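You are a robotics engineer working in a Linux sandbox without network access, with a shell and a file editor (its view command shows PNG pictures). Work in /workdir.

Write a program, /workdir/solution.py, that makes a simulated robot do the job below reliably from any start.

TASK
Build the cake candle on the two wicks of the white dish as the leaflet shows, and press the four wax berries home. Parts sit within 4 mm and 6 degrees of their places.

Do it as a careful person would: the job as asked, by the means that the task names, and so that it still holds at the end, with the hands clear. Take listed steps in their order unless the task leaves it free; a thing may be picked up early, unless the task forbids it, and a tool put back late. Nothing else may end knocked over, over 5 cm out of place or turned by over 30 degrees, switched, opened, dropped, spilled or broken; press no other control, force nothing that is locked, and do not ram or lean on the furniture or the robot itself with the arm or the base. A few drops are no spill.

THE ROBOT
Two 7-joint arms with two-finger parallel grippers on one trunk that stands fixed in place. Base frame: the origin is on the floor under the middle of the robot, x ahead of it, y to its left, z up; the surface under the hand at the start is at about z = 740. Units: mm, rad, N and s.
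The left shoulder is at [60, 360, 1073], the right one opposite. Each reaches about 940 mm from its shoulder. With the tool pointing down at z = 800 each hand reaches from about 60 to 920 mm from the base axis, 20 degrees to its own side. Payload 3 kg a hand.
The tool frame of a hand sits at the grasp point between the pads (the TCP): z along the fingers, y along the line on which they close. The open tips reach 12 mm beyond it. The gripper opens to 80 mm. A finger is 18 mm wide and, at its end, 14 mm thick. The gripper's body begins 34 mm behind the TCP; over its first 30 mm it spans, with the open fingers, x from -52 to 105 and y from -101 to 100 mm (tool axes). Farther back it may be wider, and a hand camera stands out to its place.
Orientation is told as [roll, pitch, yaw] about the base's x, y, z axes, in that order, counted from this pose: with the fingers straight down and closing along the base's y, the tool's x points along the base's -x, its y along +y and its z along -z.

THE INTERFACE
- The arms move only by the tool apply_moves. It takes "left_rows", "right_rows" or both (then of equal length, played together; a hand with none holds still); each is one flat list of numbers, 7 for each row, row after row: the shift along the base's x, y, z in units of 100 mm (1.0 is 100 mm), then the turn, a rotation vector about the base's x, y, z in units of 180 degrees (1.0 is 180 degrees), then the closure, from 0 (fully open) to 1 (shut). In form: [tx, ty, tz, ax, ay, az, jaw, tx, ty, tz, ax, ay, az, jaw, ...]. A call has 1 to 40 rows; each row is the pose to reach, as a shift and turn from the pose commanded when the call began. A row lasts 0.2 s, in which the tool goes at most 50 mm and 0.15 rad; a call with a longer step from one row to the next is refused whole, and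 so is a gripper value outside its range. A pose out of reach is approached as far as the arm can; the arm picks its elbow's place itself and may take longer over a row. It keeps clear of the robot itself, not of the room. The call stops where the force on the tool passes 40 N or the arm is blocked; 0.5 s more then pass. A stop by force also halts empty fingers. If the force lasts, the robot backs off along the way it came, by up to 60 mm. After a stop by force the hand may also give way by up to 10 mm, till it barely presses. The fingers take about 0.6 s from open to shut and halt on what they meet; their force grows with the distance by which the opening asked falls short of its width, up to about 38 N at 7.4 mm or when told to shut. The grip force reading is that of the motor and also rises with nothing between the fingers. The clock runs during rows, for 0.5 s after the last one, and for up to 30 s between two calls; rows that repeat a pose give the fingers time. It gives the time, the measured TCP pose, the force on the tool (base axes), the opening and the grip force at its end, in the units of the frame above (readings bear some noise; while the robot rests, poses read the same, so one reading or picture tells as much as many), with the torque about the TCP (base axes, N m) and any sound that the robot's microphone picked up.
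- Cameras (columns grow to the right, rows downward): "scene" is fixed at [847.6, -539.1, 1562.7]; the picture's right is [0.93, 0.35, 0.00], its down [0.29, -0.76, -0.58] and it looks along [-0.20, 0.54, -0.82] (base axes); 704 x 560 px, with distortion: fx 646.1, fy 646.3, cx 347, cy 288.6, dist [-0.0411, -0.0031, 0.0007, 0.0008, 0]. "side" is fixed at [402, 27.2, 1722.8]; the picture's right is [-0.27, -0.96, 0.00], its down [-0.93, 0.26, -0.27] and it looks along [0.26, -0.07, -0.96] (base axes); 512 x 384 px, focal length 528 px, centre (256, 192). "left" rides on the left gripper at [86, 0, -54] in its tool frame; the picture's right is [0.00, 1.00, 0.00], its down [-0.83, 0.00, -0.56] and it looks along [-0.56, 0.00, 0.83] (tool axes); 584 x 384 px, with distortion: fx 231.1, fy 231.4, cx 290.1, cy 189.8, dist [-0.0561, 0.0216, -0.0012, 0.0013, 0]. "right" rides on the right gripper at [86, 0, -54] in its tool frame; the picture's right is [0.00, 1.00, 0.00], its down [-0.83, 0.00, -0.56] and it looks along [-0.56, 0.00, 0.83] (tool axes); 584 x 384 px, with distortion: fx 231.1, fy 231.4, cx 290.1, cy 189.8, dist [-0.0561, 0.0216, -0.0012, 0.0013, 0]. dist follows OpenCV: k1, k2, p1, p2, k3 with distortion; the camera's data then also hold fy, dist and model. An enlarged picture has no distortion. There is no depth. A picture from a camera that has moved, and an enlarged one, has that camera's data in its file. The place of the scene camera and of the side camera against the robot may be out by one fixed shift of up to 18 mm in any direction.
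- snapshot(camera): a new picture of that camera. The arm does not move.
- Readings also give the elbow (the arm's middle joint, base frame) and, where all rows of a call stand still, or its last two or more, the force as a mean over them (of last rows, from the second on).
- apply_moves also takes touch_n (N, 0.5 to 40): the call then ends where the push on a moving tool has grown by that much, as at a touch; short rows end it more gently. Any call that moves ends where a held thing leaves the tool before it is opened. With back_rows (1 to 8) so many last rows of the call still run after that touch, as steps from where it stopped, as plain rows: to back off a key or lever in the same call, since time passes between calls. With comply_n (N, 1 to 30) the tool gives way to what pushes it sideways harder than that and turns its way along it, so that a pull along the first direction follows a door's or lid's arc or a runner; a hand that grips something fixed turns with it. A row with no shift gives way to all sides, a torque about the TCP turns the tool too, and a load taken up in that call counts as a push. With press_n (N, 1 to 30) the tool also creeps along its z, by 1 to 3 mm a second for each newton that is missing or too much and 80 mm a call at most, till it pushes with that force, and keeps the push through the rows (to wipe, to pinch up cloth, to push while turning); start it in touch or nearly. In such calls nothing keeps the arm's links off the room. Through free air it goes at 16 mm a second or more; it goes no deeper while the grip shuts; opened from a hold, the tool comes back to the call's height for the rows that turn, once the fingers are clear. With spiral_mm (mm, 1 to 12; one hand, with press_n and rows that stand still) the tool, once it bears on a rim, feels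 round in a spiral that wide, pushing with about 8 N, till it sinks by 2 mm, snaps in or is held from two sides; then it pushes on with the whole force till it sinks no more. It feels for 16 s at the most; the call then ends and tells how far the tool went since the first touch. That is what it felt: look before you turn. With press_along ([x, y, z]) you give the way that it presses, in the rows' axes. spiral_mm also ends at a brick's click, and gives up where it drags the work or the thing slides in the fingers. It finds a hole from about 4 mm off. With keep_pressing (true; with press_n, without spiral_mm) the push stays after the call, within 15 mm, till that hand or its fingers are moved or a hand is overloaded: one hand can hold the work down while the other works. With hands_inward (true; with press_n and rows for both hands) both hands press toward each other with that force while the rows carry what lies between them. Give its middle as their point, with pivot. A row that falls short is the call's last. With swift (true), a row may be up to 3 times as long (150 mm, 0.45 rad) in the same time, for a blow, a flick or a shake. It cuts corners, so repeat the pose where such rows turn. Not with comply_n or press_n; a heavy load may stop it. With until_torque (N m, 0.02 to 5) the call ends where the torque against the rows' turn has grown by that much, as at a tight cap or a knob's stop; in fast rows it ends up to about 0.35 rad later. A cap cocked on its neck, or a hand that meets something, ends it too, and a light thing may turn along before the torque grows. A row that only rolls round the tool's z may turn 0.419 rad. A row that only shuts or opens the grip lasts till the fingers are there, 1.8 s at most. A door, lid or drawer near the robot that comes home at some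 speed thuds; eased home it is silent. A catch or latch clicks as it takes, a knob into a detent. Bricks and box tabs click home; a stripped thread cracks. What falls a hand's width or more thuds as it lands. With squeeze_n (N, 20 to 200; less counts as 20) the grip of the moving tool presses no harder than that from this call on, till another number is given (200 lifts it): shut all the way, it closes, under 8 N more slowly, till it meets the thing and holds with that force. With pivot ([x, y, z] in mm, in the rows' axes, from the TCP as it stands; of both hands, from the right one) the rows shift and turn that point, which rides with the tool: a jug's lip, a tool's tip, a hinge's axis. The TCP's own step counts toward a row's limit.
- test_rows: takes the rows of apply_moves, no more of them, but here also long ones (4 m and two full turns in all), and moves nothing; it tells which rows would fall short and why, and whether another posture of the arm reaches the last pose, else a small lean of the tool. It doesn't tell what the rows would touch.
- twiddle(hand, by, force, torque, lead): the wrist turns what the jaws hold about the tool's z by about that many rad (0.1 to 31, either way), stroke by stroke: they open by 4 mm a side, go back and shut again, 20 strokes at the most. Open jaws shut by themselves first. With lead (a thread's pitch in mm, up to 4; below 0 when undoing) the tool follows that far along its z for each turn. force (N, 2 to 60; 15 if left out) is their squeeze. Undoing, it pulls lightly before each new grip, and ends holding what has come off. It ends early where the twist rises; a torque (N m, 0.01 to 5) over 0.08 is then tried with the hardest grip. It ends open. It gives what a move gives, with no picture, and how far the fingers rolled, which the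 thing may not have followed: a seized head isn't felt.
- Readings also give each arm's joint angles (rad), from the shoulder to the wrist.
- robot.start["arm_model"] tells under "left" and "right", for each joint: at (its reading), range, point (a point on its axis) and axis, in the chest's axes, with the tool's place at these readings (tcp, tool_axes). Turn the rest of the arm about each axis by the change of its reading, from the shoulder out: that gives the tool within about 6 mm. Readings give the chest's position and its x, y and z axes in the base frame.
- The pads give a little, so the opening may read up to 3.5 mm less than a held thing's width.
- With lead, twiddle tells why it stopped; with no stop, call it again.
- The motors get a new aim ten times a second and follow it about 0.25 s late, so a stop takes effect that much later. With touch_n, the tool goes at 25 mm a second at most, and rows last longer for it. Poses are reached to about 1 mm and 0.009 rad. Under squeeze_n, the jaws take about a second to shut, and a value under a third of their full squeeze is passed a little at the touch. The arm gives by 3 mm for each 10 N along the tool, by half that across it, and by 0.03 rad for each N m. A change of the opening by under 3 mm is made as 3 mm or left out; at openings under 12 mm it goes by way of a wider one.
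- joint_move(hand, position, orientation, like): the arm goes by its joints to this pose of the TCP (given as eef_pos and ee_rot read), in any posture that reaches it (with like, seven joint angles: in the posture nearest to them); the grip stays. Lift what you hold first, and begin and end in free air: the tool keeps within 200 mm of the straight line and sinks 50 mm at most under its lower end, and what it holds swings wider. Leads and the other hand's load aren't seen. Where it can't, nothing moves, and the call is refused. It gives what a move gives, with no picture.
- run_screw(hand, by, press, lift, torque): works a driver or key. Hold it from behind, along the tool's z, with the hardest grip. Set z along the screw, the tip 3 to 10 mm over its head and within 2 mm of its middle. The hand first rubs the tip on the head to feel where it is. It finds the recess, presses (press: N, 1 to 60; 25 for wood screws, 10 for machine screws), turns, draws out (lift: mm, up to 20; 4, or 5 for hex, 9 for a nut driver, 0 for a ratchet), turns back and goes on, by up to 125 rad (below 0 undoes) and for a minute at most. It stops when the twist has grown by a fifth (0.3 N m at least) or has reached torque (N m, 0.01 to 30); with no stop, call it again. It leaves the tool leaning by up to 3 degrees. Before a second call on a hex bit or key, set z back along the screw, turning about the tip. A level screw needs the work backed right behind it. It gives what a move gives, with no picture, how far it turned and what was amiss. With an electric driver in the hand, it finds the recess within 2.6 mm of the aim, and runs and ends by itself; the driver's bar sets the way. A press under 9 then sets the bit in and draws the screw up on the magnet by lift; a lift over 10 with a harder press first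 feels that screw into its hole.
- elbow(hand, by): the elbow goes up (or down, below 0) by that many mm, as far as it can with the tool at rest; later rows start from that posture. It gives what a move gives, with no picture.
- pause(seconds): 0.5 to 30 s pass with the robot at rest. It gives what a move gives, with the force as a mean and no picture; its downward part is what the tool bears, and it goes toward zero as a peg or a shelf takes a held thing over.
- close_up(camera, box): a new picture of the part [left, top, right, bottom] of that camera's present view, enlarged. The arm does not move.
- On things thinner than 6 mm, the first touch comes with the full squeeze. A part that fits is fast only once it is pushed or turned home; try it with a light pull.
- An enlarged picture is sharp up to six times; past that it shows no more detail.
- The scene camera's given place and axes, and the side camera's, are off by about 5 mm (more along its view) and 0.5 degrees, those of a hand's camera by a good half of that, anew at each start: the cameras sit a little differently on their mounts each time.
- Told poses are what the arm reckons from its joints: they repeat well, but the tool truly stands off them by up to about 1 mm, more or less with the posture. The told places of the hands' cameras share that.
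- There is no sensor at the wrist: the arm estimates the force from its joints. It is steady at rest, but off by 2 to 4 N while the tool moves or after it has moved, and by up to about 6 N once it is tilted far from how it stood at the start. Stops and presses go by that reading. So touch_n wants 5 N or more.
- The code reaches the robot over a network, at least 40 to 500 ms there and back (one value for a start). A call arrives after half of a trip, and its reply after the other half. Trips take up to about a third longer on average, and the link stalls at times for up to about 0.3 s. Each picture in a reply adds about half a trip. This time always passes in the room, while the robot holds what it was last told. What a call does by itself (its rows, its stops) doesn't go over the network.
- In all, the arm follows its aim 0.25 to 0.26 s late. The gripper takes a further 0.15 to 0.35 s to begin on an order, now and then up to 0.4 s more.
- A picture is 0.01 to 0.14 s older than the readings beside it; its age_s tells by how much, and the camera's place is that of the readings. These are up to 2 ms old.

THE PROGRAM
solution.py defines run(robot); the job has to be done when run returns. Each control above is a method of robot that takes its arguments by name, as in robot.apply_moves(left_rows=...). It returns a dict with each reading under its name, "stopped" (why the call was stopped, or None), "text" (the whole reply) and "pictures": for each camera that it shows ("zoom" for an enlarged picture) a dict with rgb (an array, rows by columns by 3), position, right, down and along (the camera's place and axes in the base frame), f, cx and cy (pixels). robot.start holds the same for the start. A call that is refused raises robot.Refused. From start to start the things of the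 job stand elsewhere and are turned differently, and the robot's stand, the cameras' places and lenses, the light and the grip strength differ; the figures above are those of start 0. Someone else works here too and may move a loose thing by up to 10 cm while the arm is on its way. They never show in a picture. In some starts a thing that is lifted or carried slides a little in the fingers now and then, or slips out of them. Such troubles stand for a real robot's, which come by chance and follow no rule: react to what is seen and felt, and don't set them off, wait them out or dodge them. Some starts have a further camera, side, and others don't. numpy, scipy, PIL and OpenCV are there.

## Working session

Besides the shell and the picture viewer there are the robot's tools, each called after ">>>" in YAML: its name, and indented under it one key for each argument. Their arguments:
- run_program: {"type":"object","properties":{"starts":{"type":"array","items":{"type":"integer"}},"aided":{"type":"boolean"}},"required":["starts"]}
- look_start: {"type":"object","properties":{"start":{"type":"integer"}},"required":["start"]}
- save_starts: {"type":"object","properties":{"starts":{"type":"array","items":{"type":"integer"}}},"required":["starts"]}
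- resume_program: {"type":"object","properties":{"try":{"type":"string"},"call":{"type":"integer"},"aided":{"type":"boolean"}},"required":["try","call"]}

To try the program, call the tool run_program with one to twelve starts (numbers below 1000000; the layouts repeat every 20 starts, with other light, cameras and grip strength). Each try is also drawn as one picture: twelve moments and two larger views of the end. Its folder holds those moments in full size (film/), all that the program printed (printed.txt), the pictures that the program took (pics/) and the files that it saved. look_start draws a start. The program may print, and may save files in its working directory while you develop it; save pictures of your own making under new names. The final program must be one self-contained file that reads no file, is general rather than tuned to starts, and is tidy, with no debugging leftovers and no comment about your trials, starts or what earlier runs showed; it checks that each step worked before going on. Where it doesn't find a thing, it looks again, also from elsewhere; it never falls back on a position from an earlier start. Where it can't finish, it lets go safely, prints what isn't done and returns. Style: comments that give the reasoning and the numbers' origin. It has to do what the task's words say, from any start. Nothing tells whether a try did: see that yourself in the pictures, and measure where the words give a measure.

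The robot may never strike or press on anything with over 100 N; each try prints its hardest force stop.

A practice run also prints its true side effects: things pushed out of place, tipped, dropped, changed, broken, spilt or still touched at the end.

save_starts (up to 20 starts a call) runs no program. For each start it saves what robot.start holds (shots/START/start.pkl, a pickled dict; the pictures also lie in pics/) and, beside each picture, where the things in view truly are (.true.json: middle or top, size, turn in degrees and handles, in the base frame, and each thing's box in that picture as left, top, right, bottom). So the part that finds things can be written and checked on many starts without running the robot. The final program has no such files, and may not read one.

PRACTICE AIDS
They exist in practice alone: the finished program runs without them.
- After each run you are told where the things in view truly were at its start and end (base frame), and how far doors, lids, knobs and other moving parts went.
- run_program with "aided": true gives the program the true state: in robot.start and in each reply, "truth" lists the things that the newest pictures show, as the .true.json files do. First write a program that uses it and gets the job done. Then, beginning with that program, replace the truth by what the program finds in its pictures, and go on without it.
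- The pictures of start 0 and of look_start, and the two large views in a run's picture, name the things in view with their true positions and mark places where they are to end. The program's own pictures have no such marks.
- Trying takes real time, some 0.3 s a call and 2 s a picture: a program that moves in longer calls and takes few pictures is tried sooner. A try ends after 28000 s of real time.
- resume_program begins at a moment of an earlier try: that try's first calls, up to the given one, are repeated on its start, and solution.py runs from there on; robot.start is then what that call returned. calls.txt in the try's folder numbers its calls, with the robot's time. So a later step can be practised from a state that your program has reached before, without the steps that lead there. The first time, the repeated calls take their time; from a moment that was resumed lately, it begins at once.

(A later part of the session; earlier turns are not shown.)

```bash
cd /workdir; cat src/f_scene.py; sed -n 1,330p src/g_job.py
```

```text
# ---------------------------------------------------------------------------------------------
# What stands where
# ---------------------------------------------------------------------------------------------
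class Scene:
    """The latest knowledge of the table, and how much room it leaves a hand."""

    def __init__(self):
        self.dish = None
        self.stacked = 0               # layers of ORDER that are on the wicks
        self.seated = []               # entries of SOCKETS whose berry is in ...
        self.pressed = []              # ... and has snapped home
        self.loose = []                # layers and berries that lie about
        self.clutter = np.zeros((0, 3))    # points on all other things
        self.borders = None

    def seat(self, level):
        """Where the layer with this index belongs."""
        return raised(self.dish.pose, DISH_TOP + sum(THICKNESS[kind] for kind in ORDER[:level]))

    def socket(self, along):
        """Where the berry at this place along the icing belongs."""
        return self.seat(len(ORDER)) @ frame((along, 0, -BASE))

    def cake(self):
        """What is on the dish."""
        return ([Part(kind, self.seat(level)) for level, kind in enumerate(ORDER[:self.stacked])]
                + [Part(kind, self.socket(along)) for along, kind in self.seated])

    def wicks(self):
        return put(self.dish.pose, [(along, 0, z) for along in WICKS for z in np.arange(WICK_TOP, DISH_TOP, -4)])

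    def obstacles(self, but=None):
        parts = [self.dish] + self.cake() + self.loose
        return np.vstack([self.clutter, self.wicks()] + [part.surface() for part in parts if part is not but])

    def room(self, pose, opening, obstacles, load=None):
        """A hand's least distance from the obstacles (30 at most), and from the table."""
        boxes = hand_boxes(opening)
        if load is not None:
            held = np.vstack(load.solids())
            boxes = np.r_[boxes, [np.c_[held.min(0), held.max(0)]]]
        points = put(pose, np.vstack([corners(box) for box in boxes]))
        close = np.all((obstacles > points.min(0) - 30) & (obstacles < points.max(0) + 30), 1)
        local = put(inv(pose), obstacles[close])
        outside = np.maximum(np.maximum(boxes[:, None, :, 0] - local, local - boxes[:, None, :, 1]), 0)
        return norm(outside, axis=2).min(initial=30), points[:, 2].min() - TABLE

    def free_spots(self, radius):
        """Places on the table with this much room round them, the roomiest first."""
        obstacles = self.obstacles()
        spots = cells(TABLE)[::5, ::5].reshape(-1, 3)
        spots = spots[(spots[:, 0] > self.borders.near + 60) & (self.borders.beyond_foot(spots) < -100) & (np.abs(spots[:, 1]) < 300), :2]
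        to_any = KDTree(obstacles[:, :2]).query(spots)[0]
        # The palm is 101 mm to either side and 46 mm over the finger tips.
        to_tall = KDTree(obstacles[obstacles[:, 2] > TABLE + 30, :2]).query(spots)[0]
        merit = np.minimum(to_any, radius + 35) + 0.4 * np.minimum(to_tall, 140) - 0.04 * norm(spots - (550, 0), axis=1)
        return [spots[k] for k in np.argsort(-merit) if to_any[k] > radius]

    def has_grown(self, views):
        """Whether the next layer's colour shows where its top face belongs."""
        if self.stacked == len(ORDER):
            return False
        kind = ORDER[self.stacked]
        face = put(self.seat(self.stacked), slab(LAYER, [(5, THICKNESS[kind])]))
        shown = np.concatenate([view.mask(kind)[view.covered([face]) * view.clear() > 0] for view in views])
        note('face', kind, shown.mean())
        return np.count_nonzero(shown) > 0.7 * len(shown)

    def update(self, views):
        """Finds the dish and the loose layers roughly."""
        self.borders = Borders(views)
        barred = self.borders.in_leaflet(cells(TABLE))
        dish = find_slab(views, "dish", barred, set(ORDER[:self.stacked + (self.dish is not None)]) - {"cream"})
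        if dish is None:
            raise Trouble("the dish does not show")
        if self.dish is not None and abs(wrap(yaw_of(dish.pose) - yaw_of(self.dish.pose))) > np.pi / 2:
            dish.pose = dish.pose @ flat(0, 0, 0, np.pi)        # keeps the sockets' sides as they were
        self.dish, self.loose = dish, []
        self.stacked += self.has_grown(views)                   # one that slid home by itself
        barred |= footprint(dish, 3)
        for kind in ORDER[self.stacked:]:
            layer = find_slab(views, kind, barred)
            if layer is not None:
                self.loose.append(layer)
                barred |= footprint(layer, -3)

    def add_berries(self, views):
        """Finds the berries that are not yet seated; other red things are larger or lie off the table."""
        cake = self.cake()
        for kind in PROFILE:
            points = [point for point in find_berries(views, kind)
                      if not self.borders.in_leaflet(point) and all(norm(point - part.place) > 12 for part in cake if part.is_berry)]
            wanted = sum(entry[1] == kind and entry not in self.seated for entry in SOCKETS)
            for point in points[:wanted]:
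                seeing = [view for view in views if view.sample(view.pixels(point[None]), view.clear())[0]]
                closest = sorted(seeing, key=lambda view: norm(view.eye - point))[:4]
                self.loose.append(Part(kind, lying_berry(closest, kind, point)[0]))

    def add_clutter(self, views):
        blocks = [block.surface() for block in find_blocks(views)]
        others = find_clutter(views, [self.dish] + self.cake() + self.loose, self.borders)
        self.clutter = np.vstack([*blocks, others, self.borders.surface()])


# ---------------------------------------------------------------------------------------------
# The job
# ---------------------------------------------------------------------------------------------
CRUISE = TABLE + 140       # with the TCP this high, a held part clears the finished cake
HOVER = 50.0               # the last look at a part is taken from this far over its grasp
LAYER_OPENING = 63.0       # leaves 6.5 mm to either side; neighbours may lie close
SLIDING_OPENING = 44.0     # both tips stay on a layer's top up to 20 mm off its middle
LAYER_SQUEEZE = 30.0
BERRY_SQUEEZE = 20.0       # the least there is; the full 38 N crush a berry
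BERRY_OPENING = 30.0
BERRY_READINGS = (14, 23)
SLOT = 8.0                 # between the peg's 5.4 mm and the base's 14.4 mm
# The tool's pose on an upright berry that leaves the base 2 mm clear of the tips; a berry's pose
# on the sides of a level hand's fingers; and from where that hand's camera sees the peg level.
FROM_ABOVE = frame((0, 0, BASE + 2 + FINGER_TIP)) @ DOWN
RESTING = axes((BASE - FINGER_HALF, 0, 2), (0, 0, 1), (-1, 0, 0))
LOOKING_ON = frame((-85, 0, 60))
UNDER = 14.0               # that much lower, its fingers pass under the peg
# A search round the aim, in two rings of six: under a light touch a hole is found from 1.2 mm off.
ASIDES = [(0, 0)] + [(radius * np.cos(angle), radius * np.sin(angle)) for radius, first in ((1.6, 0), (2.9, 30))
                     for angle in np.radians(first + np.array([0, 180, 60, 240, 120, 300]))]
ATTEMPTS = 5
# Left-hand survey poses (position, yaw, pitch) that see the table's middle from five sides.
SURVEY = (((600, 170, 1000), 0, 12), ((660, 40, 990), 35, 0), ((660, 60, 980), -75, 25),
          ((590, 250, 990), -165, 34), ((560, 330, 980), -70, 5))


@dataclass(eq=False)
class Grasp:
    cost: float            # about 1 for each thing that is a little awkward
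    hand: Hand
    pose: np.ndarray
    opening: float
    readings: tuple        # the least and the greatest opening that it may read when shut
    square: bool = False   # it lets a berry be stood up


class Job:
    def __init__(self, robot):
        self.body = Body(robot)
        self.hands = self.body.hands
        self.scene = Scene()
        self.calibrated = self.up_to_date = False

    # -- Getting about --------------------------------------------------------------------------
    def is_free(self, hand, pose, obstacles, margin, opening=None):
        room = self.scene.room(pose, opening or hand.opening, obstacles, hand.load)
        return min(room) >= margin and np.isfinite(hand.strain(pose))

    def travel(self, hand, target, opening=None):
        """Goes straight up, across and straight down, by the way that strains the arm least."""
        start, obstacles = hand.pose, self.scene.obstacles()
        widest = max(hand.opening, opening or 0)
        middle = (530, np.clip((start[1, 3] + target[1, 3]) / 2, -250, 250), CRUISE)

        def stops(pose):
            """Between both ends the hand may stand upright, or turn over the table's middle."""
            upright = aim(pose[:3, 3], np.degrees(yaw_and_lean(pose)[0]))
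            return [], [upright], [frame(middle, turn_of(pose))], [frame(middle, turn_of(upright))]

        def effort(way):
            return 0.15 * len(way) + max(hand.strain(pose) for pose in hand.path([at_least(pose, CRUISE) for pose in way], 60, 0.2))

        ways = [[start, *first, *second, target] for first, second in product(stops(start), stops(target))]
        for way, z in product(sorted(ways, key=effort), CRUISE + np.array([0, 40, 100])):
            route = [at_least(pose, z) for pose in way]
            climb = len(hand.path(route[:1], 25))
            if all(self.is_free(hand, pose, obstacles, 10, widest) for pose in hand.path(route, 25)[climb:]) and hand.can(*route):
                hand.move(route[0])
                hand.move(*route[1:], target, opening=opening)
                return
        raise Trouble(f"the {hand.name} hand has no free way")

    def park(self, hand):
        """Out of the other hand's way and out of its pictures."""
        target = aim((480, 420 * hand.side, 1050))
        if gap(hand.pose, target)[0] < 10:
            return
        if self.scene.dish is None or hand.pose[2, 3] > CRUISE + 90 and hand.pose[0, 3] < 680:
            hand.move(target)
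        else:
            self.travel(hand, target)
        hand.untwist()

    def stereo(self, hand, point, before=()):
        """Close-ups of a berry from either side of where the hand is, as far out as there is room."""
        here, obstacles, views = hand.pose, self.scene.obstacles(), []
        for side in (-1, 1):
            # Going back as well brings the berry out from behind the fingers.
            sideways = (side * here[:3, 1] - 0.7 * here[:3, 0]) * (1, 1, 0)
            pose = here
            for _ in range(4):
                if self.is_free(hand, frame(10 * sideways) @ pose, obstacles, 5):
                    pose = frame(10 * sideways) @ pose
            hand.move(pose)
            views.append(hand.close_up(around(point, 30), before))
        hand.move(here)
        return views

    # -- Knowing the table ----------------------------------------------------------------------
    def survey(self):
        views = []
        for hand in self.hands:
            self.park(self.body.other(hand))
            own = []
            for (x, y, z), yaw, pitch in SURVEY:
                hand.move(aim((x, y * hand.side, z), yaw * hand.side, pitch), opening=80)
                own.append(hand.snapshot())
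            self.park(hand)
            for _ in range(2):         # the second round starts from a better idea of the wood
                hand.wood = np.median([view.wood() for view in own], 0)
            views += own
        scene = self.scene
        scene.update(views)
        if not self.calibrated:
            for hand in self.hands:
                calibrate(hand, [view for view in views if view.hand is hand], [scene.dish] + scene.loose)
            self.calibrated = True
            scene.update(views)
        for part in [scene.dish] + scene.loose:
            hidden = [solid for other in scene.cake() for solid in other.solids(3)]
            part.pose = fit(part.kind, part.pose, [view for view in views if view.shows(part.place)], (5, 5, 0, 0, 0, 0.1), 8, hidden)[0]
        scene.add_berries(views)
        scene.add_clutter(views)

    def lying(self, kind):
        """The loose part of this kind that lies nearest to the dish."""
        parts = [part for part in self.scene.loose if part.kind == kind]
        if not parts:
            raise Trouble(f"no {kind} shows")
        return min(parts, key=lambda part: norm(part.place - self.scene.dish.place))

    # -- Taking up and setting down ---------------------------------------------------------------
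    def choose(self, part, grasps):
        """The index of the least awkward grasp that the arm reaches and that has room."""
        obstacles, rated = self.scene.obstacles(part), []
        for index, grasp in sorted(enumerate(grasps), key=lambda entry: entry[1].cost):
            if np.isinf(grasp.cost) or (len(rated) > 5 and grasp.cost > min(rated)[0]):
                break
            hand = grasp.hand
            distance, angle = gap(hand.pose, raised(grasp.pose, HOVER))
            cost = grasp.cost + min(distance / 60 + 2 * angle, 0.8) + 0.1 * (hand.side * grasp.pose[1, 3] < 0)
            cost += hand.strain(grasp.pose) + hand.strain(at_least(grasp.pose, CRUISE))
            room, height = self.scene.room(grasp.pose, grasp.opening, obstacles) if np.isfinite(cost) else (0, 0)
            if room > 1.2 and height > 1.2:
                rated.append((cost + max(0, 8 - room) ** 2 / 16, index))
        for _, index in sorted(rated)[:12]:
            grasp = grasps[index]
            self.park(self.body.other(grasp.hand))
            if grasp.hand.can(at_least(grasp.pose, CRUISE), grasp.pose):
                return index
        raise NoRoom(f"there is no room to take the {part.kind}")

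    def measure(self, hand, part):
        """Looks closely at a lying part from over it."""
        if part.is_berry:
            views = self.stereo(hand, part.place)
            pose, agreement = lying_berry(views, part.kind, berry_near(views, part.kind, part.place), part.pose)
        else:
            berries = [solid for other in self.scene.loose if other.is_berry for solid in other.solids(2)]
            pose, agreement = fit(part.kind, part.pose, [hand.snapshot()], (8, 8, 0.3, 0, 0, 0.15), 10, berries)
        note('measure', part.kind, pose[:3, 3], gap(pose, part.pose), np.degrees(np.arccos(pose[2, 2])), agreement)
        if agreement < 0.55:
            raise Trouble(f"the {part.kind} is not where it was")
        part.pose = pose

    def take(self, part, grasps):
        """Takes up a part by the best of grasps(part), looking again when the hand is over it."""
        options = grasps(part)
        for _ in range(4):
            index = self.choose(part, options)
            planned = options[index]
            hand = planned.hand
            self.travel(hand, raised(planned.pose, HOVER), planned.opening)
            self.measure(hand, part)
            options = grasps(part)
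            grasp = options[index]
            distance, angle = gap(planned.pose, grasp.pose)
            room, height = self.scene.room(grasp.pose, grasp.opening, self.scene.obstacles(part))
            if distance < 9 and angle < 0.3 and room > 0.8 and height > -0.5 and np.isfinite(hand.strain(grasp.pose)):
                break
        else:
            raise Trouble(f"the {part.kind} keeps looking different")
        grasp.pose = raised(grasp.pose, max(0, 1.2 - height))
        note('grasp', hand.name, grasp.cost, grasp.square, grasp.pose[:3, 3], np.degrees(yaw_and_lean(grasp.pose)[1]), self.scene.room(grasp.pose, grasp.opening, self.scene.obstacles(part)))
        hand.move(raised(grasp.pose, HOVER - 10), opening=grasp.opening)
        if hand.feel(grasp.pose) > 3:
            raise Trouble(f"the fingers met something on their way round the {part.kind}")
        hand.settle(grasp.pose)
        hand.shut(BERRY_SQUEEZE if part.is_berry else LAYER_SQUEEZE)
        reading = hand.opening
        note('shut', reading, hand.reading('finger_force'))
        if not grasp.readings[0] < reading < grasp.readings[1]:
            hand.open(grasp.opening)
            raise Trouble(f"the fingers shut to {reading:.0f} mm on the {part.kind}")
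        hand.load = Part(part.kind, inv(hand.pose) @ part.pose)
        self.scene.loose.remove(part)
        hand.move(raised(hand.pose, 25), step=10)
        self.check_grip(hand)
        return grasp

    def check_grip(self, hand):
        if not hand.is_holding():
            raise Trouble(f"the {hand.load.kind} slipped out of the {hand.name} hand")

    def free_place(self, hand):
        """The hand's pose that has its load on a free part of the table."""
        load, obstacles = hand.load, self.scene.obstacles()
        # A layer is laid flat. A berry is let down by an upright hand and topples as it will.
        grip = DOWN if load.is_berry else inv(load.pose)
        lowest = put(grip, np.vstack([*load.solids(), corners(hand_boxes(0)[0], 1)]))[:, 2].min()
        yaws = sorted(np.radians(np.arange(0, 360, 30)), key=lambda yaw: gap(flat(0, 0, 0, yaw) @ grip, hand.pose)[1])
        for spot, yaw in product(self.scene.free_spots(24 if load.is_berry else 34)[:200], yaws):
            pose = flat(*spot, TABLE - lowest, yaw) @ grip
            if hand.strain(pose) < 0.5 and self.scene.room(pose, hand.opening + 12, obstacles, load)[0] > 7:
                return pose
        raise Trouble(f"there is no room to lay down the {load.kind}")

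    def set_down(self, hand):
        """Lays down what the hand holds, feeling its way: something may have been moved there."""
        for _ in range(3):
            pose = self.free_place(hand)
            self.travel(hand, at_least(pose, CRUISE))
            short = hand.feel(pose)
            self.check_grip(hand)
            part = Part(hand.load.kind, hand.pose @ hand.load.pose)
            if short < 8:
                break
            self.scene.clutter = np.vstack([self.scene.clutter, part.surface() - short * UP])
        else:
            raise Trouble(f"the {part.kind} finds no bare table")
        self.scene.loose.append(part)
        hand.open(hand.opening + 12)
        hand.move(raised(hand.pose, HOVER))
        return part

    # -- The layers -------------------------------------------------------------------------------
    def release(self, hand, grip, obstacles):
        """How the hand with this grip (its pose on the layer) best lets go: cost, turn and height.

        Under the palm the wicks' ends would meet the hand before the lowest layers are down, so
        those slide the last 30 mm or less, guided by the wicks.
        """
        options = [(np.inf, 0, 0)]
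        for turn in (0, np.pi):
            pose = self.scene.seat(self.scene.stacked) @ flat(0, 0, 0, turn) @ grip
            strain = hand.strain(pose) + hand.strain(at_least(pose, CRUISE))
            for lift in np.arange(0, 42 if np.isfinite(strain) else 0, 3):
                if self.scene.room(raised(pose, lift), LAYER_OPENING, obstacles)[0] > 1.5:
                    options.append((strain + lift / 60 + 0.02 * gap(pose, hand.pose)[1], turn, lift))
                    break
        return min(options)

    def layer_grasps(self, layer):
        grasps, wicks = [], self.scene.wicks()
        for offset, pitch, hand in product((0, 14, -14, 28, -28, 42, -42), (0, 12, -12, 24, -24), self.hands):
            # The tips' lowest corner ends 2.5 mm over the underside, below the cream's beads.
            height = 2.5 + FINGER_TIP * np.cos(np.radians(pitch)) + FINGER_HALF * abs(np.sin(np.radians(pitch)))
            grip = aim((offset, 0, height), 0, pitch)
            # A hand that cannot reach the dish may still bring the layer nearer.
            cost = abs(offset) / 35 + abs(pitch) / 30 + min(self.release(hand, grip, wicks)[0], 9)
            grasps += [Grasp(cost, hand, layer.pose @ flat(0, 0, 0, turn) @ grip, LAYER_OPENING, (45, 53)) for turn in (0, np.pi)]
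        return grasps

    def slides(self, layer):
        """Free ways over the table (lists of poses) to where the layer can be taken, the shortest first."""
        scene, obstacles = self.scene, self.scene.obstacles(layer)
        tree, rim = KDTree(obstacles[:, :2]), surface_points(layer.kind)
        rim = rim[np.any(np.abs(rim[:, :2]) > rim[:, :2].max(0) - 1, 1) & (rim[:, 2] == rim[:, 2].max())]

        def room(pose):
            points = put(pose, rim)
            return np.array([tree.query(points[:, :2])[0].min(), points[:, 0].min() - scene.borders.near])

        least = np.minimum(room(layer.pose) - 1, 6)        # it may begin in touch with a neighbour, or over the edge
        steps = range(-135, 136, 15)
        for x, y, turn in sorted(product(steps, steps, np.radians(range(-90, 91, 30))), key=lambda way: norm(way[:2]) + 60 * abs(way[2])):
            count = int(np.hypot(x, y) + 60 * abs(turn)) // 6 + 2
            way = [layer.pose @ flat(x * part, y * part, 0, turn * part) for part in np.linspace(0, 1, count)]
            if room(way[-1])[0] < 10 or any((room(pose) < least).any() for pose in way):
                continue
            grasps = [way[-1] @ aim((offset, 0, 2.5 + FINGER_TIP), yaw) for offset in (0, 28, -28) for yaw in (0, 180)]
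            if any(min(hand.strain(pose) for hand in self.hands) < 0.7 and scene.room(pose, LAYER_OPENING, obstacles)[0] > 6 for pose in grasps):
                yield way

    def slide(self, layer):
        """Slides a layer out of a tight place with the finger tips on its top, the palm along it.

        The pads hold the wax better than the table does: under 8 N it follows within about 3 mm.
        """
        obstacles, top = self.scene.obstacles(layer), THICKNESS[layer.kind]
        grips = [aim((offset, 0, top + FINGER_TIP), yaw, pitch) for pitch in (0, 20, -20) for offset in (0, 20, -20) for yaw in (90, -90)]

        def plan():
            for way in islice(self.slides(layer), 40):
                for grip, hand in product(grips, sorted(self.hands, key=lambda hand: norm(hand.shoulder - layer.place))):
                    poses = [pose @ grip for pose in way[::3] + way[-1:]]
                    lasts = [hand.posture(pose)[2] for pose in poses]
                    if np.ptp(lasts) < np.pi and all(hand.strain(pose) < 1 and self.is_free(hand, pose, obstacles, 3, SLIDING_OPENING) for pose in poses):
                        return hand, grip, way
            raise Trouble(f"there is no room to slide the {layer.kind}")

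        hand, grip, way = plan()
        self.park(self.body.other(hand))
        self.travel(hand, raised(way[0] @ grip, HOVER), SLIDING_OPENING)
        self.measure(hand, layer)
        if gap(layer.pose, way[0])[0] > 6:
            raise Trouble(f"the {layer.kind} is not where it was")
        if hand.feel(raised(way[0] @ grip, -4), 5) > 10:
            raise Trouble(f"the fingers met something on their way to the {layer.kind}")
        start = hand.pose
        way = [pose @ inv(way[0]) @ start for pose in way[:1] + way]
        hand.play(way, press_n=8, press_along=[0, 0, -1])
        layer.pose = way[-1] @ inv(start) @ layer.pose
        note('slid', layer.place, gap(hand.pose, way[-1]))
        hand.move(raised(hand.pose, HOVER), step=20)

    def sight_dish(self, hand, view):
        """Measures the dish anew, from what shows of it past the cake and the hand's load."""
        scene = self.scene
        hidden = [solid for part in scene.cake() for solid in part.solids(3)]
        if hand.load is not None:
            hidden += [put(view.tool, solid) for solid in hand.load.solids(2)]
        pose, agreement = fit("dish", scene.dish.pose, [view], (5, 5, 0.3, 0, 0, 0.1), 6, hidden)
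        note('dish', pose[:3, 3], gap(pose, scene.dish.pose), agreement)
        if agreement < 0.55:
            return False
        scene.dish.pose = pose
        return True
```

```bash
cd /workdir; sed -n 331,680p src/g_job.py; cat build.sh final.sh res.sh tmp/full.py dbg.py tmp/sum.sh
```

```text
    def look_past_layer(self, hand):
        """Measures a dish that the held layer hides: from 240 mm, it shows whole 150 mm to one side."""
        yaw = np.degrees(yaw_and_lean(hand.pose)[0])
        for side in sorted((hand.pose[:3, 1], -hand.pose[:3, 1]), key=lambda side: side[0]):
            with suppress(Trouble):
                self.travel(hand, hand.facing(self.scene.dish.place + 150 * side, 240, yaw, 0))
                if self.sight_dish(hand, hand.snapshot()):
                    return
            self.check_grip(hand)
        raise Trouble("the dish is not where it was")

    def sight_layer(self, hand, view):
        """Measures the held layer anew: it may have slid in the fingers."""
        layer = hand.load
        pose, agreement = fit(layer.kind, layer.pose, [view], (8, 0.5, 2, 0.01, 0.1, 0.02), 10, holder=hand)
        if agreement < 0.5:
            raise Trouble(f"the {layer.kind} does not sit in the hand as it did")
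        if layer.kind == "cream":
            # Its glossy beads make it look shorter than it is, so the nearer hole has the last word.
            # The dark of that begins under a chamfer 2 mm deep.
            along = max(WICKS, key=lambda along: put(pose, (along, 0, 0))[0])
            hole = hole_near(view, view.tool @ pose @ frame((along, 0, THICKNESS["cream"] - 2)))
            pose = pose if hole is None else pose @ frame(hole * (1, 0, 0))
        note('held', put(inv(layer.pose), pose[:3, 3]), np.degrees(turn_of(inv(layer.pose) @ pose)), agreement)
        layer.pose = pose

    def thread(self, hand):
        """Lowers the held layer over the wicks and lets go of it."""
        scene, layer = self.scene, hand.load
        cost, turn, _ = self.release(hand, inv(layer.pose), scene.obstacles(scene.dish))
        if np.isinf(cost):
            raise Trouble(f"the {hand.name} hand cannot bring the {layer.kind} to the dish")

        def with_underside_at(z, aside=(0, 0)):
            seat = scene.seat(scene.stacked)
            return seat @ flat(*aside, z - seat[2, 3], turn) @ inv(layer.pose)

        tips = TABLE + WICK_TOP
        self.travel(hand, with_underside_at(tips + 14))
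        for aside in ASIDES:
            for _ in range(3):
                self.check_grip(hand)
                view = hand.snapshot()
                self.sight_layer(hand, view)
                if not self.sight_dish(hand, view):
                    self.look_past_layer(hand)
                    self.travel(hand, with_underside_at(tips + 14))
                distance, angle = gap(hand.pose, with_underside_at(tips + 14))
                if distance < 4 and angle < 0.05:
                    break
                hand.move(with_underside_at(tips + 14))
            hand.move(with_underside_at(tips + 4, aside), step=5)
            hand.settle(with_underside_at(tips + 4, aside), 0.35)
            lift = self.release(hand, inv(layer.pose), scene.obstacles(scene.dish))[2]
            # Wicks that miss the holes stop the layer at their tips, 24 mm or more short.
            short = hand.feel(with_underside_at(scene.seat(scene.stacked)[2, 3] + lift, aside), 6, 4)
            note('thread', lift, short, hand.reading('wrist_force'), aside, turn)
            self.check_grip(hand)
            if short < 8:
                break
            hand.move(with_underside_at(tips + 14), step=15)
        else:
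            raise Trouble(f"the {layer.kind} does not go over the wicks")
        hand.open(LAYER_OPENING)
        hand.move(at_least(hand.pose, CRUISE), step=20)

    def add_layer(self):
        scene = self.scene
        layer = self.lying(ORDER[scene.stacked])
        for berry in [part for part in scene.loose if part.is_berry]:
            if KDTree(layer.surface()).query(berry.surface())[0].min() < 3.5:       # lies on it or leans on it
                self.set_down(self.take(berry, self.body_grasps).hand)
        try:
            hand = self.take(layer, self.layer_grasps).hand
        except NoRoom:
            self.slide(layer)
            hand = self.take(layer, self.layer_grasps).hand
        self.thread(hand)
        if not scene.has_grown([hand.snapshot()]):
            raise Trouble(f"the {layer.kind} does not show on the cake")
        scene.stacked += 1

    # -- The berries ------------------------------------------------------------------------------
    def square_grasps(self, berry, along):
        """Grasps across the berry's axis that leave its base clear of the fingers, on the camera's side."""
        axis, grasps = berry.pose[:3, 2], []
        at_socket = {hand: self.facing_cake(hand, along, FROM_ABOVE)[0] if abs(axis[2]) < 0.7 else np.inf for hand in self.hands}
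        for pitch, roll, depth, hand in product((0, 10, -10), (0, 10, -10, 20, -20), (4.5, 6, 7.5), self.hands):
            # The fingers keep 1.5 mm behind the base's plane over the 8 mm to either side of the axis.
            edge = put(berry.pose, (0, 0, BASE + 1.5 + 8 * abs(np.tan(np.radians(pitch)))))
            square = axes(edge, -axis, across(-UP, axis)) @ frame(turn=(np.radians(roll), 0, 0))
            pose = square @ frame(turn=(0, np.radians(pitch), 0)) @ frame((-FINGER_HALF, 0, -depth))
            cost = abs(pitch) / 20 + abs(roll) / 20 + (depth - 4.5) / 6 + at_socket[hand]
            grasps.append(Grasp(cost, hand, pose, BERRY_OPENING, BERRY_READINGS, square=True))
        return grasps

    def body_grasps(self, berry):
        """Grasps round the body, to move it to where there is room; best across its axis."""
        axis, surface, grasps = berry.pose[:3, 2], berry.surface(), []
        heading = np.degrees(np.arctan2(axis[1], axis[0]))
        leans = [(pitch, 0) for pitch in (0, 15, -15, 30, -30, 42, 52)] + list(product((0, 15, -15), (12, -12)))
        for yaw, (pitch, roll), depth, offset in product(range(0, 360, 10), leans, (4.5, 7, 9), (0, 4, -4)):
            pose = aim(berry.place, heading + yaw, pitch, roll) @ frame((offset, 0, -depth))
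            widths = put(inv(pose), surface)[:, 1]
            pose = pose @ frame((0, (widths.max() + widths.min()) / 2, 0))
            cost = 4 + 3 * (axis @ pose[:3, 1]) ** 2 + abs(pitch) / 40 + abs(roll) / 15 + (depth - 4.5) / 4 + abs(offset) / 4
            grasps += [Grasp(cost, hand, pose, np.ptp(widths) + 9, (13, 34)) for hand in self.hands]
        return grasps

    def sight_berry(self, watcher, guess, kind, before=()):
        """The pose of a berry that the other hand bears, as the watcher's own arm reckons it."""
        views = self.stereo(watcher, guess[:3, 3], before)
        guess = frame(berry_near(views, kind, guess[:3, 3]) - guess[:3, 3]) @ guess
        pose, agreement = fit(kind, guess, views, (3, 3, 3, 0.2, 0.2, 0), 5)
        note('sight', watcher.name, pose[:3, 3], pose[:3, 2], agreement)
        if agreement < 0.5 or pose[2, 2] < 0.93:
            raise Trouble(f"the {kind} does not stand upright")
        return pose

    def meeting_place(self, hand):
        """Where the held berry is stood up: its pose as the hand faces it, and as the other hand does."""
        helper, obstacles = self.body.other(hand), self.scene.obstacles()
        # Far from the table's edge, a berry that slips does not roll off it.
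        spots = sorted(product(range(480, 661, 20), range(-120, 121, 40)), key=lambda spot: abs(spot[1]) / 2 - spot[0])
        for height, spot, swing in product((160, 190, 220), spots, np.radians([10, 0])):
            mine, theirs = [flat(*spot, TABLE + height, (swing - np.pi / 2) * each.side) for each in (hand, helper)]
            poses = [(hand, mine @ inv(hand.load.pose)), (hand, mine @ FROM_ABOVE), (hand, raised(mine @ FROM_ABOVE, HOVER)),
                     (helper, theirs @ LOOKING_ON @ inv(RESTING)), (helper, raised(theirs @ inv(RESTING), -UNDER)),
                     (helper, raised(theirs @ inv(RESTING) @ frame((0, 0, -60)), -UNDER))]
            if all(each.strain(pose) < 0.2 and self.is_free(each, pose, obstacles, 20, 40) for each, pose in poses):
                return mine, theirs
        raise Trouble("there is no room for the hands to meet")

    def support(self, helper, hand, place):
        """Brings the helper's fingers under the base of the berry that the hand holds near this place."""
        berry = hand.load
        self.travel(helper, place @ LOOKING_ON @ inv(RESTING), BERRY_OPENING)
        self.check_grip(hand)
        seen = self.sight_berry(helper, hand.pose @ berry.pose, berry.kind, hand.finger_tips())
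        note('peg', put(inv(hand.pose @ berry.pose) @ seen, (0, 0, BASE)))
        under = frame(put(seen, (0, 0, BASE - 1)) - put(place, (0, 0, BASE))) @ place @ inv(RESTING)
        # At first the slot is as wide as it can be without letting the base in.
        below = raised(under, -UNDER)
        helper.move(below @ frame((0, 0, -40)), below, step=20, opening=12.5)
        helper.settle(below)
        short = helper.feel(under, 6, 2)
        note('under', short, helper.reading('wrist_force'), helper.opening)
        if short > 4 or not hand.is_holding():
            helper.move(below, below @ frame((0, 0, -60)), step=20)
            raise Trouble(f"the {berry.kind}'s peg does not go between the fingers")
        helper.open(SLOT)
        note('slot', helper.opening, helper.reading('finger_force'))

    def stand_up(self, hand):
        """Turns a grip across a berry into one from its tip.

        The hand holds the berry upright, and the helper's fingers come under its base with the
        peg between them. There it rests while the hand lets go and comes again from above.
        The helper never grips: the jaws meet a thing as thin as the peg with their full squeeze.
        """
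        helper, berry = self.body.other(hand), hand.load
        berry.pose = axes(berry.place, (0, 0, 1), berry.pose[:3, 2])
        mine, theirs = self.meeting_place(hand)
        self.travel(hand, mine @ inv(berry.pose))
        self.support(helper, hand, theirs)
        hand.open(BERRY_OPENING + 4)
        back = hand.pose @ frame((0, 0, -40))
        hand.move(back, raised(back, HOVER), step=20)
        for _ in range(3):
            hand.move(raised(mine @ FROM_ABOVE, HOVER), step=20)
            seen = helper.pose @ RESTING
            with suppress(Trouble):        # however it looks, it is safer in the hand than left to fall
                seen = self.sight_berry(hand, seen, berry.kind)
            note('rests', put(inv(helper.pose), seen[:3, 3]))
            seen = frame(seen[:3, 3] - mine[:3, 3]) @ mine
            hand.move(raised(seen @ FROM_ABOVE, 25))
            if hand.feel(seen @ FROM_ABOVE) < 3:
                hand.settle(seen @ FROM_ABOVE)
                break
        hand.shut(BERRY_SQUEEZE)
        note('taken', hand.opening, hand.reading('finger_force'))
        hand.load = Part(berry.kind, inv(hand.pose) @ seen)
        helper.open(20)
        helper.move(helper.pose @ frame((0, 0, -60)), step=20)
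        self.check_grip(hand)

    def inspect(self, hand):
        """Measures how the peg sticks out of the hand: the other hand's camera sees it from two sides."""
        watcher, berry = self.body.other(hand), hand.load
        place = np.array([np.clip(hand.pose[0, 3], 480, 620), np.clip(hand.pose[1, 3], -120, 120), CRUISE + 5])
        # At this pitch the camera looks level; at 230 mm its fingers clear the turning palm.
        self.travel(watcher, watcher.facing(place - 20 * UP, 230, -90 * watcher.side, -56))
        views = []
        for yaw in (-40, -140):
            self.travel(hand, aim(place, yaw * hand.side))
            views.append(watcher.close_up(around(put(hand.pose @ berry.pose, (0, 0, BASE)), 25), hand.finger_tips()))
        views.append(hand.close_up(around(put(hand.pose, berry.place), 25)))
        self.check_grip(hand)
        pose, agreement = fit(berry.kind, berry.pose, views, (3, 1, 3, 0.2, 0.2, 0), 6, holder=hand)
        note('inspect', berry.place, pose[:3, 3], pose[:3, 2], put(pose, (0, 0, PEG_END)), agreement)
        if agreement < 0.5 or pose[2, 2] > -0.9:
            raise Trouble(f"the {berry.kind} is askew in the hand")
        berry.pose = axes(pose[:3, 3], (1, 0, 0), pose[:3, 2])
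        self.park(watcher)

    def look_at_socket(self, hand, along, grip):
        """A berry's place for a hand with this grip, and a close-up of it.

        That is taken from 20 degrees off the vertical, where an error in height matters little.
        """
        scene, turn = self.scene, flat(0, 0, 0, self.facing_cake(hand, along, grip)[1])
        self.travel(hand, at_least(scene.socket(along) @ turn @ grip @ frame((-45, 0, 0)), CRUISE), None if hand.load else 40)
        view = hand.snapshot()
        hidden = [solid for part in scene.cake() if part.is_berry for solid in part.solids(2)]
        hidden += [put(view.tool, solid) for solid in hand.load.solids(2)] if hand.load else []
        icing, agreement = fit(ORDER[-1], scene.seat(len(ORDER) - 1), [view], (4, 4, 0.7, 0, 0, 0.05), 8, hidden)
        note('icing', put(inv(scene.seat(len(ORDER) - 1)), icing[:3, 3]), agreement)
        if agreement < 0.55:
            raise Trouble("the cake is not where it was")
        scene.dish.pose = flat(*icing[:2, 3], scene.dish.place[2], yaw_of(icing))
        return scene.socket(along) @ turn, hand.close_up(around(put(scene.socket(along), (0, 0, BASE / 2)), 20))

    def facing_cake(self, hand, along, grip):
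        """The cost and the turn of the easier way to hold the hand over a socket, closing across the cake."""
        poses = [(self.scene.socket(along) @ flat(0, 0, 0, turn) @ grip, turn) for turn in (0, np.pi)]
        return min((hand.strain(pose) + hand.strain(raised(pose, 50) @ frame((-45, 0, 0))) + 0.05 * gap(pose, hand.pose)[1], turn)
                   for pose, turn in poses)

    def insert(self, hand, along):
        """Sets the held berry's peg in a socket and lets go."""
        berry = hand.load
        for asides in (ASIDES[:1], ASIDES[:7], ASIDES):      # after a miss it may have slid in the fingers
            self.inspect(hand)
            place, view = self.look_at_socket(hand, along, inv(berry.pose))
            hole = hole_near(view, raised(place, BASE - 0.6))        # the dark begins within its chamfer
            if hole is None:
                raise Trouble(f"the {berry.kind}'s socket does not show")
            place = place @ frame(hole)
            hand.move(at_least(place @ inv(berry.pose), CRUISE))
            for aside in asides:
                self.check_grip(hand)
                over, inside = [place @ frame((*aside, height)) @ inv(berry.pose) for height in (13, 1)]
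                hand.move(over, step=10)
                hand.settle(over, 0.3)
                # The peg runs in freely but for its last 1.2 mm; beside the socket it stops at its full length.
                short = hand.feel(inside, 6, 1.5)
                note('insert', short, hand.reading('wrist_force'), hand.opening, aside, put(inv(place), put(hand.pose, berry.place)))
                self.check_grip(hand)
                if short < 3 or self.body.snapped:
                    hand.open(28)
                    return
                hand.move(raised(hand.pose, 7), step=10)
        raise Trouble(f"the {berry.kind}'s peg does not find its socket")

    def press_home(self, along, kind):
        """Presses on the standing berry's tip with the shut fingers, harder and harder till it snaps in."""
        scene = self.scene
        grip = frame((0, 0, PROFILE[kind][-1][0] + FINGER_TIP)) @ DOWN
        hand = min(self.hands, key=lambda hand: self.facing_cake(hand, along, grip)[0] + gap(hand.pose, scene.socket(along))[0] / 1000)
        self.park(self.body.other(hand))
        place, view = self.look_at_socket(hand, along, grip)
        pose, agreement = fit(kind, raised(place, 1), [view], (2, 2, 0.5, 0, 0, 0), 5)
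        note('stands', put(inv(place), pose[:3, 3]), agreement)
        if agreement < 0.5 or gap(pose, place)[0] > 7:
            scene.seated.remove((along, kind))
            raise Trouble(f"the {kind} does not stand in its socket")
        place[:2, 3] = pose[:2, 3]
        hand.shut(BERRY_SQUEEZE)
        hand.move(at_least(place @ grip, CRUISE), raised(place @ grip, 12), step=20)
        short = hand.feel(raised(place @ grip, -3), 5, 1.5)
        note('touch', short, hand.pose[:3, 3], hand.reading('wrist_force'))
        for force in range(8, 29, 2):      # the wax bears 30 N
            if self.body.snapped:
                break
            hand.play([hand.pose] * 4, press_n=force)
            note('press', force, hand.pose[:3, 3], hand.reading('wrist_force'))
        hand.move(at_least(hand.pose, CRUISE), step=15)
        if not self.body.snapped:
            raise Trouble(f"the {kind} does not snap home")
        scene.pressed.append((along, kind))

    def add_berry(self, along, kind):
        scene = self.scene
        if (along, kind) not in scene.seated:
            berry = self.lying(kind)
            for _ in range(3):
                grasp = self.take(berry, lambda part: self.square_grasps(part, along) + self.body_grasps(part))
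                if grasp.square:
                    break
                berry = self.set_down(grasp.hand)
            else:
                raise Trouble(f"the {kind} cannot be taken across its axis")
            self.stand_up(grasp.hand)
            self.body.snapped = False      # it may snap home as early as it is set in
            self.insert(grasp.hand, along)
            scene.seated.append((along, kind))
        self.press_home(along, kind)

    # -- The whole --------------------------------------------------------------------------------
    def clear_hands(self):
        """Draws both hands out of whatever they were at, lays down what they hold and parks them."""
        for hand in self.hands:
            if hand.load is not None:
                hand.shut(BERRY_SQUEEZE if hand.load.is_berry else LAYER_SQUEEZE)      # on nothing, if it has just slipped
            if not hand.is_holding():
                hand.load = None
        for hand in sorted(self.hands, key=lambda hand: (hand.load is not None, -hand.pose[2, 3])):
            is_level = hand.pose[2, 2] > -0.4
            hand.play(hand.path([at_least(hand.pose @ frame((0, 0, -50 * is_level)), CRUISE)], 15))
            if hand.load is not None:
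                self.set_down(hand)
            self.park(hand)

    def achieve(self, is_done, step):
        """Takes the step till its goal is reached, starting afresh after each trouble."""
        for _ in range(ATTEMPTS):
            try:
                if not self.up_to_date:
                    self.clear_hands()
                    self.survey()
                    self.up_to_date = True
                if not is_done():
                    step()
                return True
            except Trouble as trouble:
                print(f"Starting afresh: {trouble}.")
                note('TROUBLE', trouble)
                self.up_to_date = False
        return False

    def work(self):
        scene = self.scene
        if all(self.achieve(lambda: scene.stacked > level, self.add_layer) for level in range(len(ORDER))):
            for entry in SOCKETS:
                self.achieve(lambda: entry in scene.pressed, lambda: self.add_berry(*entry))
        for _ in range(3):
            with suppress(Trouble):
                self.clear_hands()
                break
        missing = [f"the {kind} layer" for kind in ORDER[scene.stacked:]]
        missing += [f"a {kind}" for along, kind in SOCKETS if (along, kind) not in scene.pressed]
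        print(f"Not done: {', '.join(missing)}." if missing else "The cake candle is built and its berries are home.")
#!/bin/bash
cd /workdir; cat src/[a-z]_*.py > lib.py
#!/bin/bash
# Builds the self-contained solution.py: the sources less their note(...) lines.
cd /workdir; ./build.sh
{ grep -v -E '^\s*note\(' lib.py; printf '\n\ndef run(robot):\n    Job(robot).work()\n'; } > tmp/final.py
python -m py_compile tmp/final.py && cp tmp/final.py solution.py; grep -n 'note(' solution.py; wc -l solution.py
#!/bin/bash
# res.sh RUN CALL 'python body'
cd /workdir; ./build.sh; python - "$@" <<'PY'
import sys
s=open('tmp/resume_tpl.py').read().replace('RUN',sys.argv[1]).replace('CALL',sys.argv[2]).replace('BODY',sys.argv[3] if len(sys.argv)>3 else 'job.work()')
open('solution.py','w').write(s)
PY
import sys; sys.path.insert(0,'/workdir')
from lib import *
import dbg
def run(robot):
    dbg.attach(robot); dbg.count(robot); dbg.checkpoints(); job=Job(robot)
    try: job.work()
    finally: dbg.finish()
"development only: records every view and call"
import pickle, numpy as np, time
import lib
LOG=[]; CALLS=[]
def attach(robot):
    oi=lib.View.__init__
    def init(s,hand,picture,before=()):
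        oi(s,hand,picture,before); s.n=len(LOG)
        st=hand.body.state
        LOG.append(dict(picture,before=before,tools={h.name:p for h,p in s.tools.items()},tag=TAG[0],hand=hand.name,opening=s.opening,told=hand.told_mount,mount=hand.mount,wood=hand.wood,t=st['t'],state={k:v for k,v in st.items() if k.startswith(('left_','right_'))}))
    lib.View.__init__=init
TAG=['']
def save(): pickle.dump(LOG,open('log.pkl','wb'))
class FH:
    def __init__(s,e): s.name=e['hand']; s.told_mount=e['told']; s.mount=e['mount']; s.wood=e['wood']; s.opening=e['opening']; s.side=1 if s.name=='left' else -1; s.body=type('B',(),{'hands':[]})
def load(run,shared=False):
    L=pickle.load(open(f'/workdir/runs/{run}/log.pkl','rb')); H={}; V=[]
    for e in L:
        h=H.setdefault(e['hand'],FH(e)) if shared else FH(e)
        st=e['state']; r,p,y=np.degrees(st[h.name+'_ee_rot']); h.pose=lib.aim(st[h.name+'_eef_pos'],y,p,r); h.opening=e['opening']; v=lib.View(h,e,e.get('before',())); v.e=e; v.tag=e['tag']; V.append(v)
    return V
def fmt(x):
    if isinstance(x,(tuple,list,np.ndarray)) and np.ndim(x)>0: return '['+' '.join(fmt(y) for y in x)+']'
    if isinstance(x,(float,np.floating,np.ndarray)): return f'{float(x):.2f}' if abs(x)<10 else f'{float(x):.1f}'
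    return str(x)
NOTES=[]
def note(*a):
    NOTES.append(f'{len(LOG)-1} c{NC[0]} '+' '.join(fmt(x) for x in a))
NC=[0]
lib.note=note
def count(robot):
    for n in('apply_moves','snapshot','close_up','test_rows','pause','joint_move','elbow'):
        def wrap(f,n=n):
            def g(*a,**k):
                NC[0]+=1; r=f(*a,**k)
                t=r.get('text','') if isinstance(r,dict) else ''
                if n=='apply_moves' and r.get('stopped') and 'as much as was asked' not in r['stopped']: note('STOP',r['stopped'][:160],r['left_eef_pos'],r['right_eef_pos'])
                if 'sound' in t or 'heard' in t or 'click' in t or 'thud' in t: note('SOUND',[l for l in t.split('\n') if any(w in l for w in('sound','heard','click','thud'))])
                if n=='test_rows' and 'in reach' not in t or 'fall short' in t and 'eef' not in t: note('CANNOT',t[:300].replace('\n',' | '))
                return r
            return g
        setattr(robot,n,wrap(getattr(robot,n)))
def finish():
    save(); open('notes.txt','w').write('\n'.join(NOTES)+'\n')
def checkpoints(names=('add_layer','add_berry','stand_up','insert','press_home','thread')):
    "saves the job's state as each step begins"
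    for n in names:
        def wrap(f,n):
            def g(job,*a,**k):
                r=job.body.robot; job.body.robot=None
                st=job.body.state; job.body.state={k:v for k,v in st.items() if k!='pictures'}
                pickle.dump(job,open(f'state_{NC[0]}.pkl','wb')); job.body.robot=r; job.body.state=st
                note('>>',n,*[getattr(x,'name',x) for x in a])
                return f(job,*a,**k)
            return g
        setattr(lib.Job,n,wrap(getattr(lib.Job,n),n))
def restore(robot,run,call):
    job=pickle.load(open(f'/workdir/runs/{run}/state_{call}.pkl','rb')); job.body.robot=robot; NC[0]=call
    for h in job.hands:
        if not hasattr(h,'first_angles'): h.first_angles=np.array([0.2,-0.1,0.08,2.2,0,1,0.3])
    return job
#!/bin/bash
for d in runs/$1*; do echo -n "${d#*start} "; grep -E ' (thread|insert) [-0-9]|>> (thread|insert)' $d/notes.txt | awk '{ if ($3==">>") printf(" %s", ($4=="thread")?substr($5,1,1):toupper(substr($5,1,1))); else if ($3=="thread") printf("%s", ($5>8)?"x":"o"); else printf("%s", ($4>3)?"x":"o") } END {print ""}'; grep -E 'STOP|TROUBLE' $d/notes.txt | cut -c1-${2:-170}; done
```

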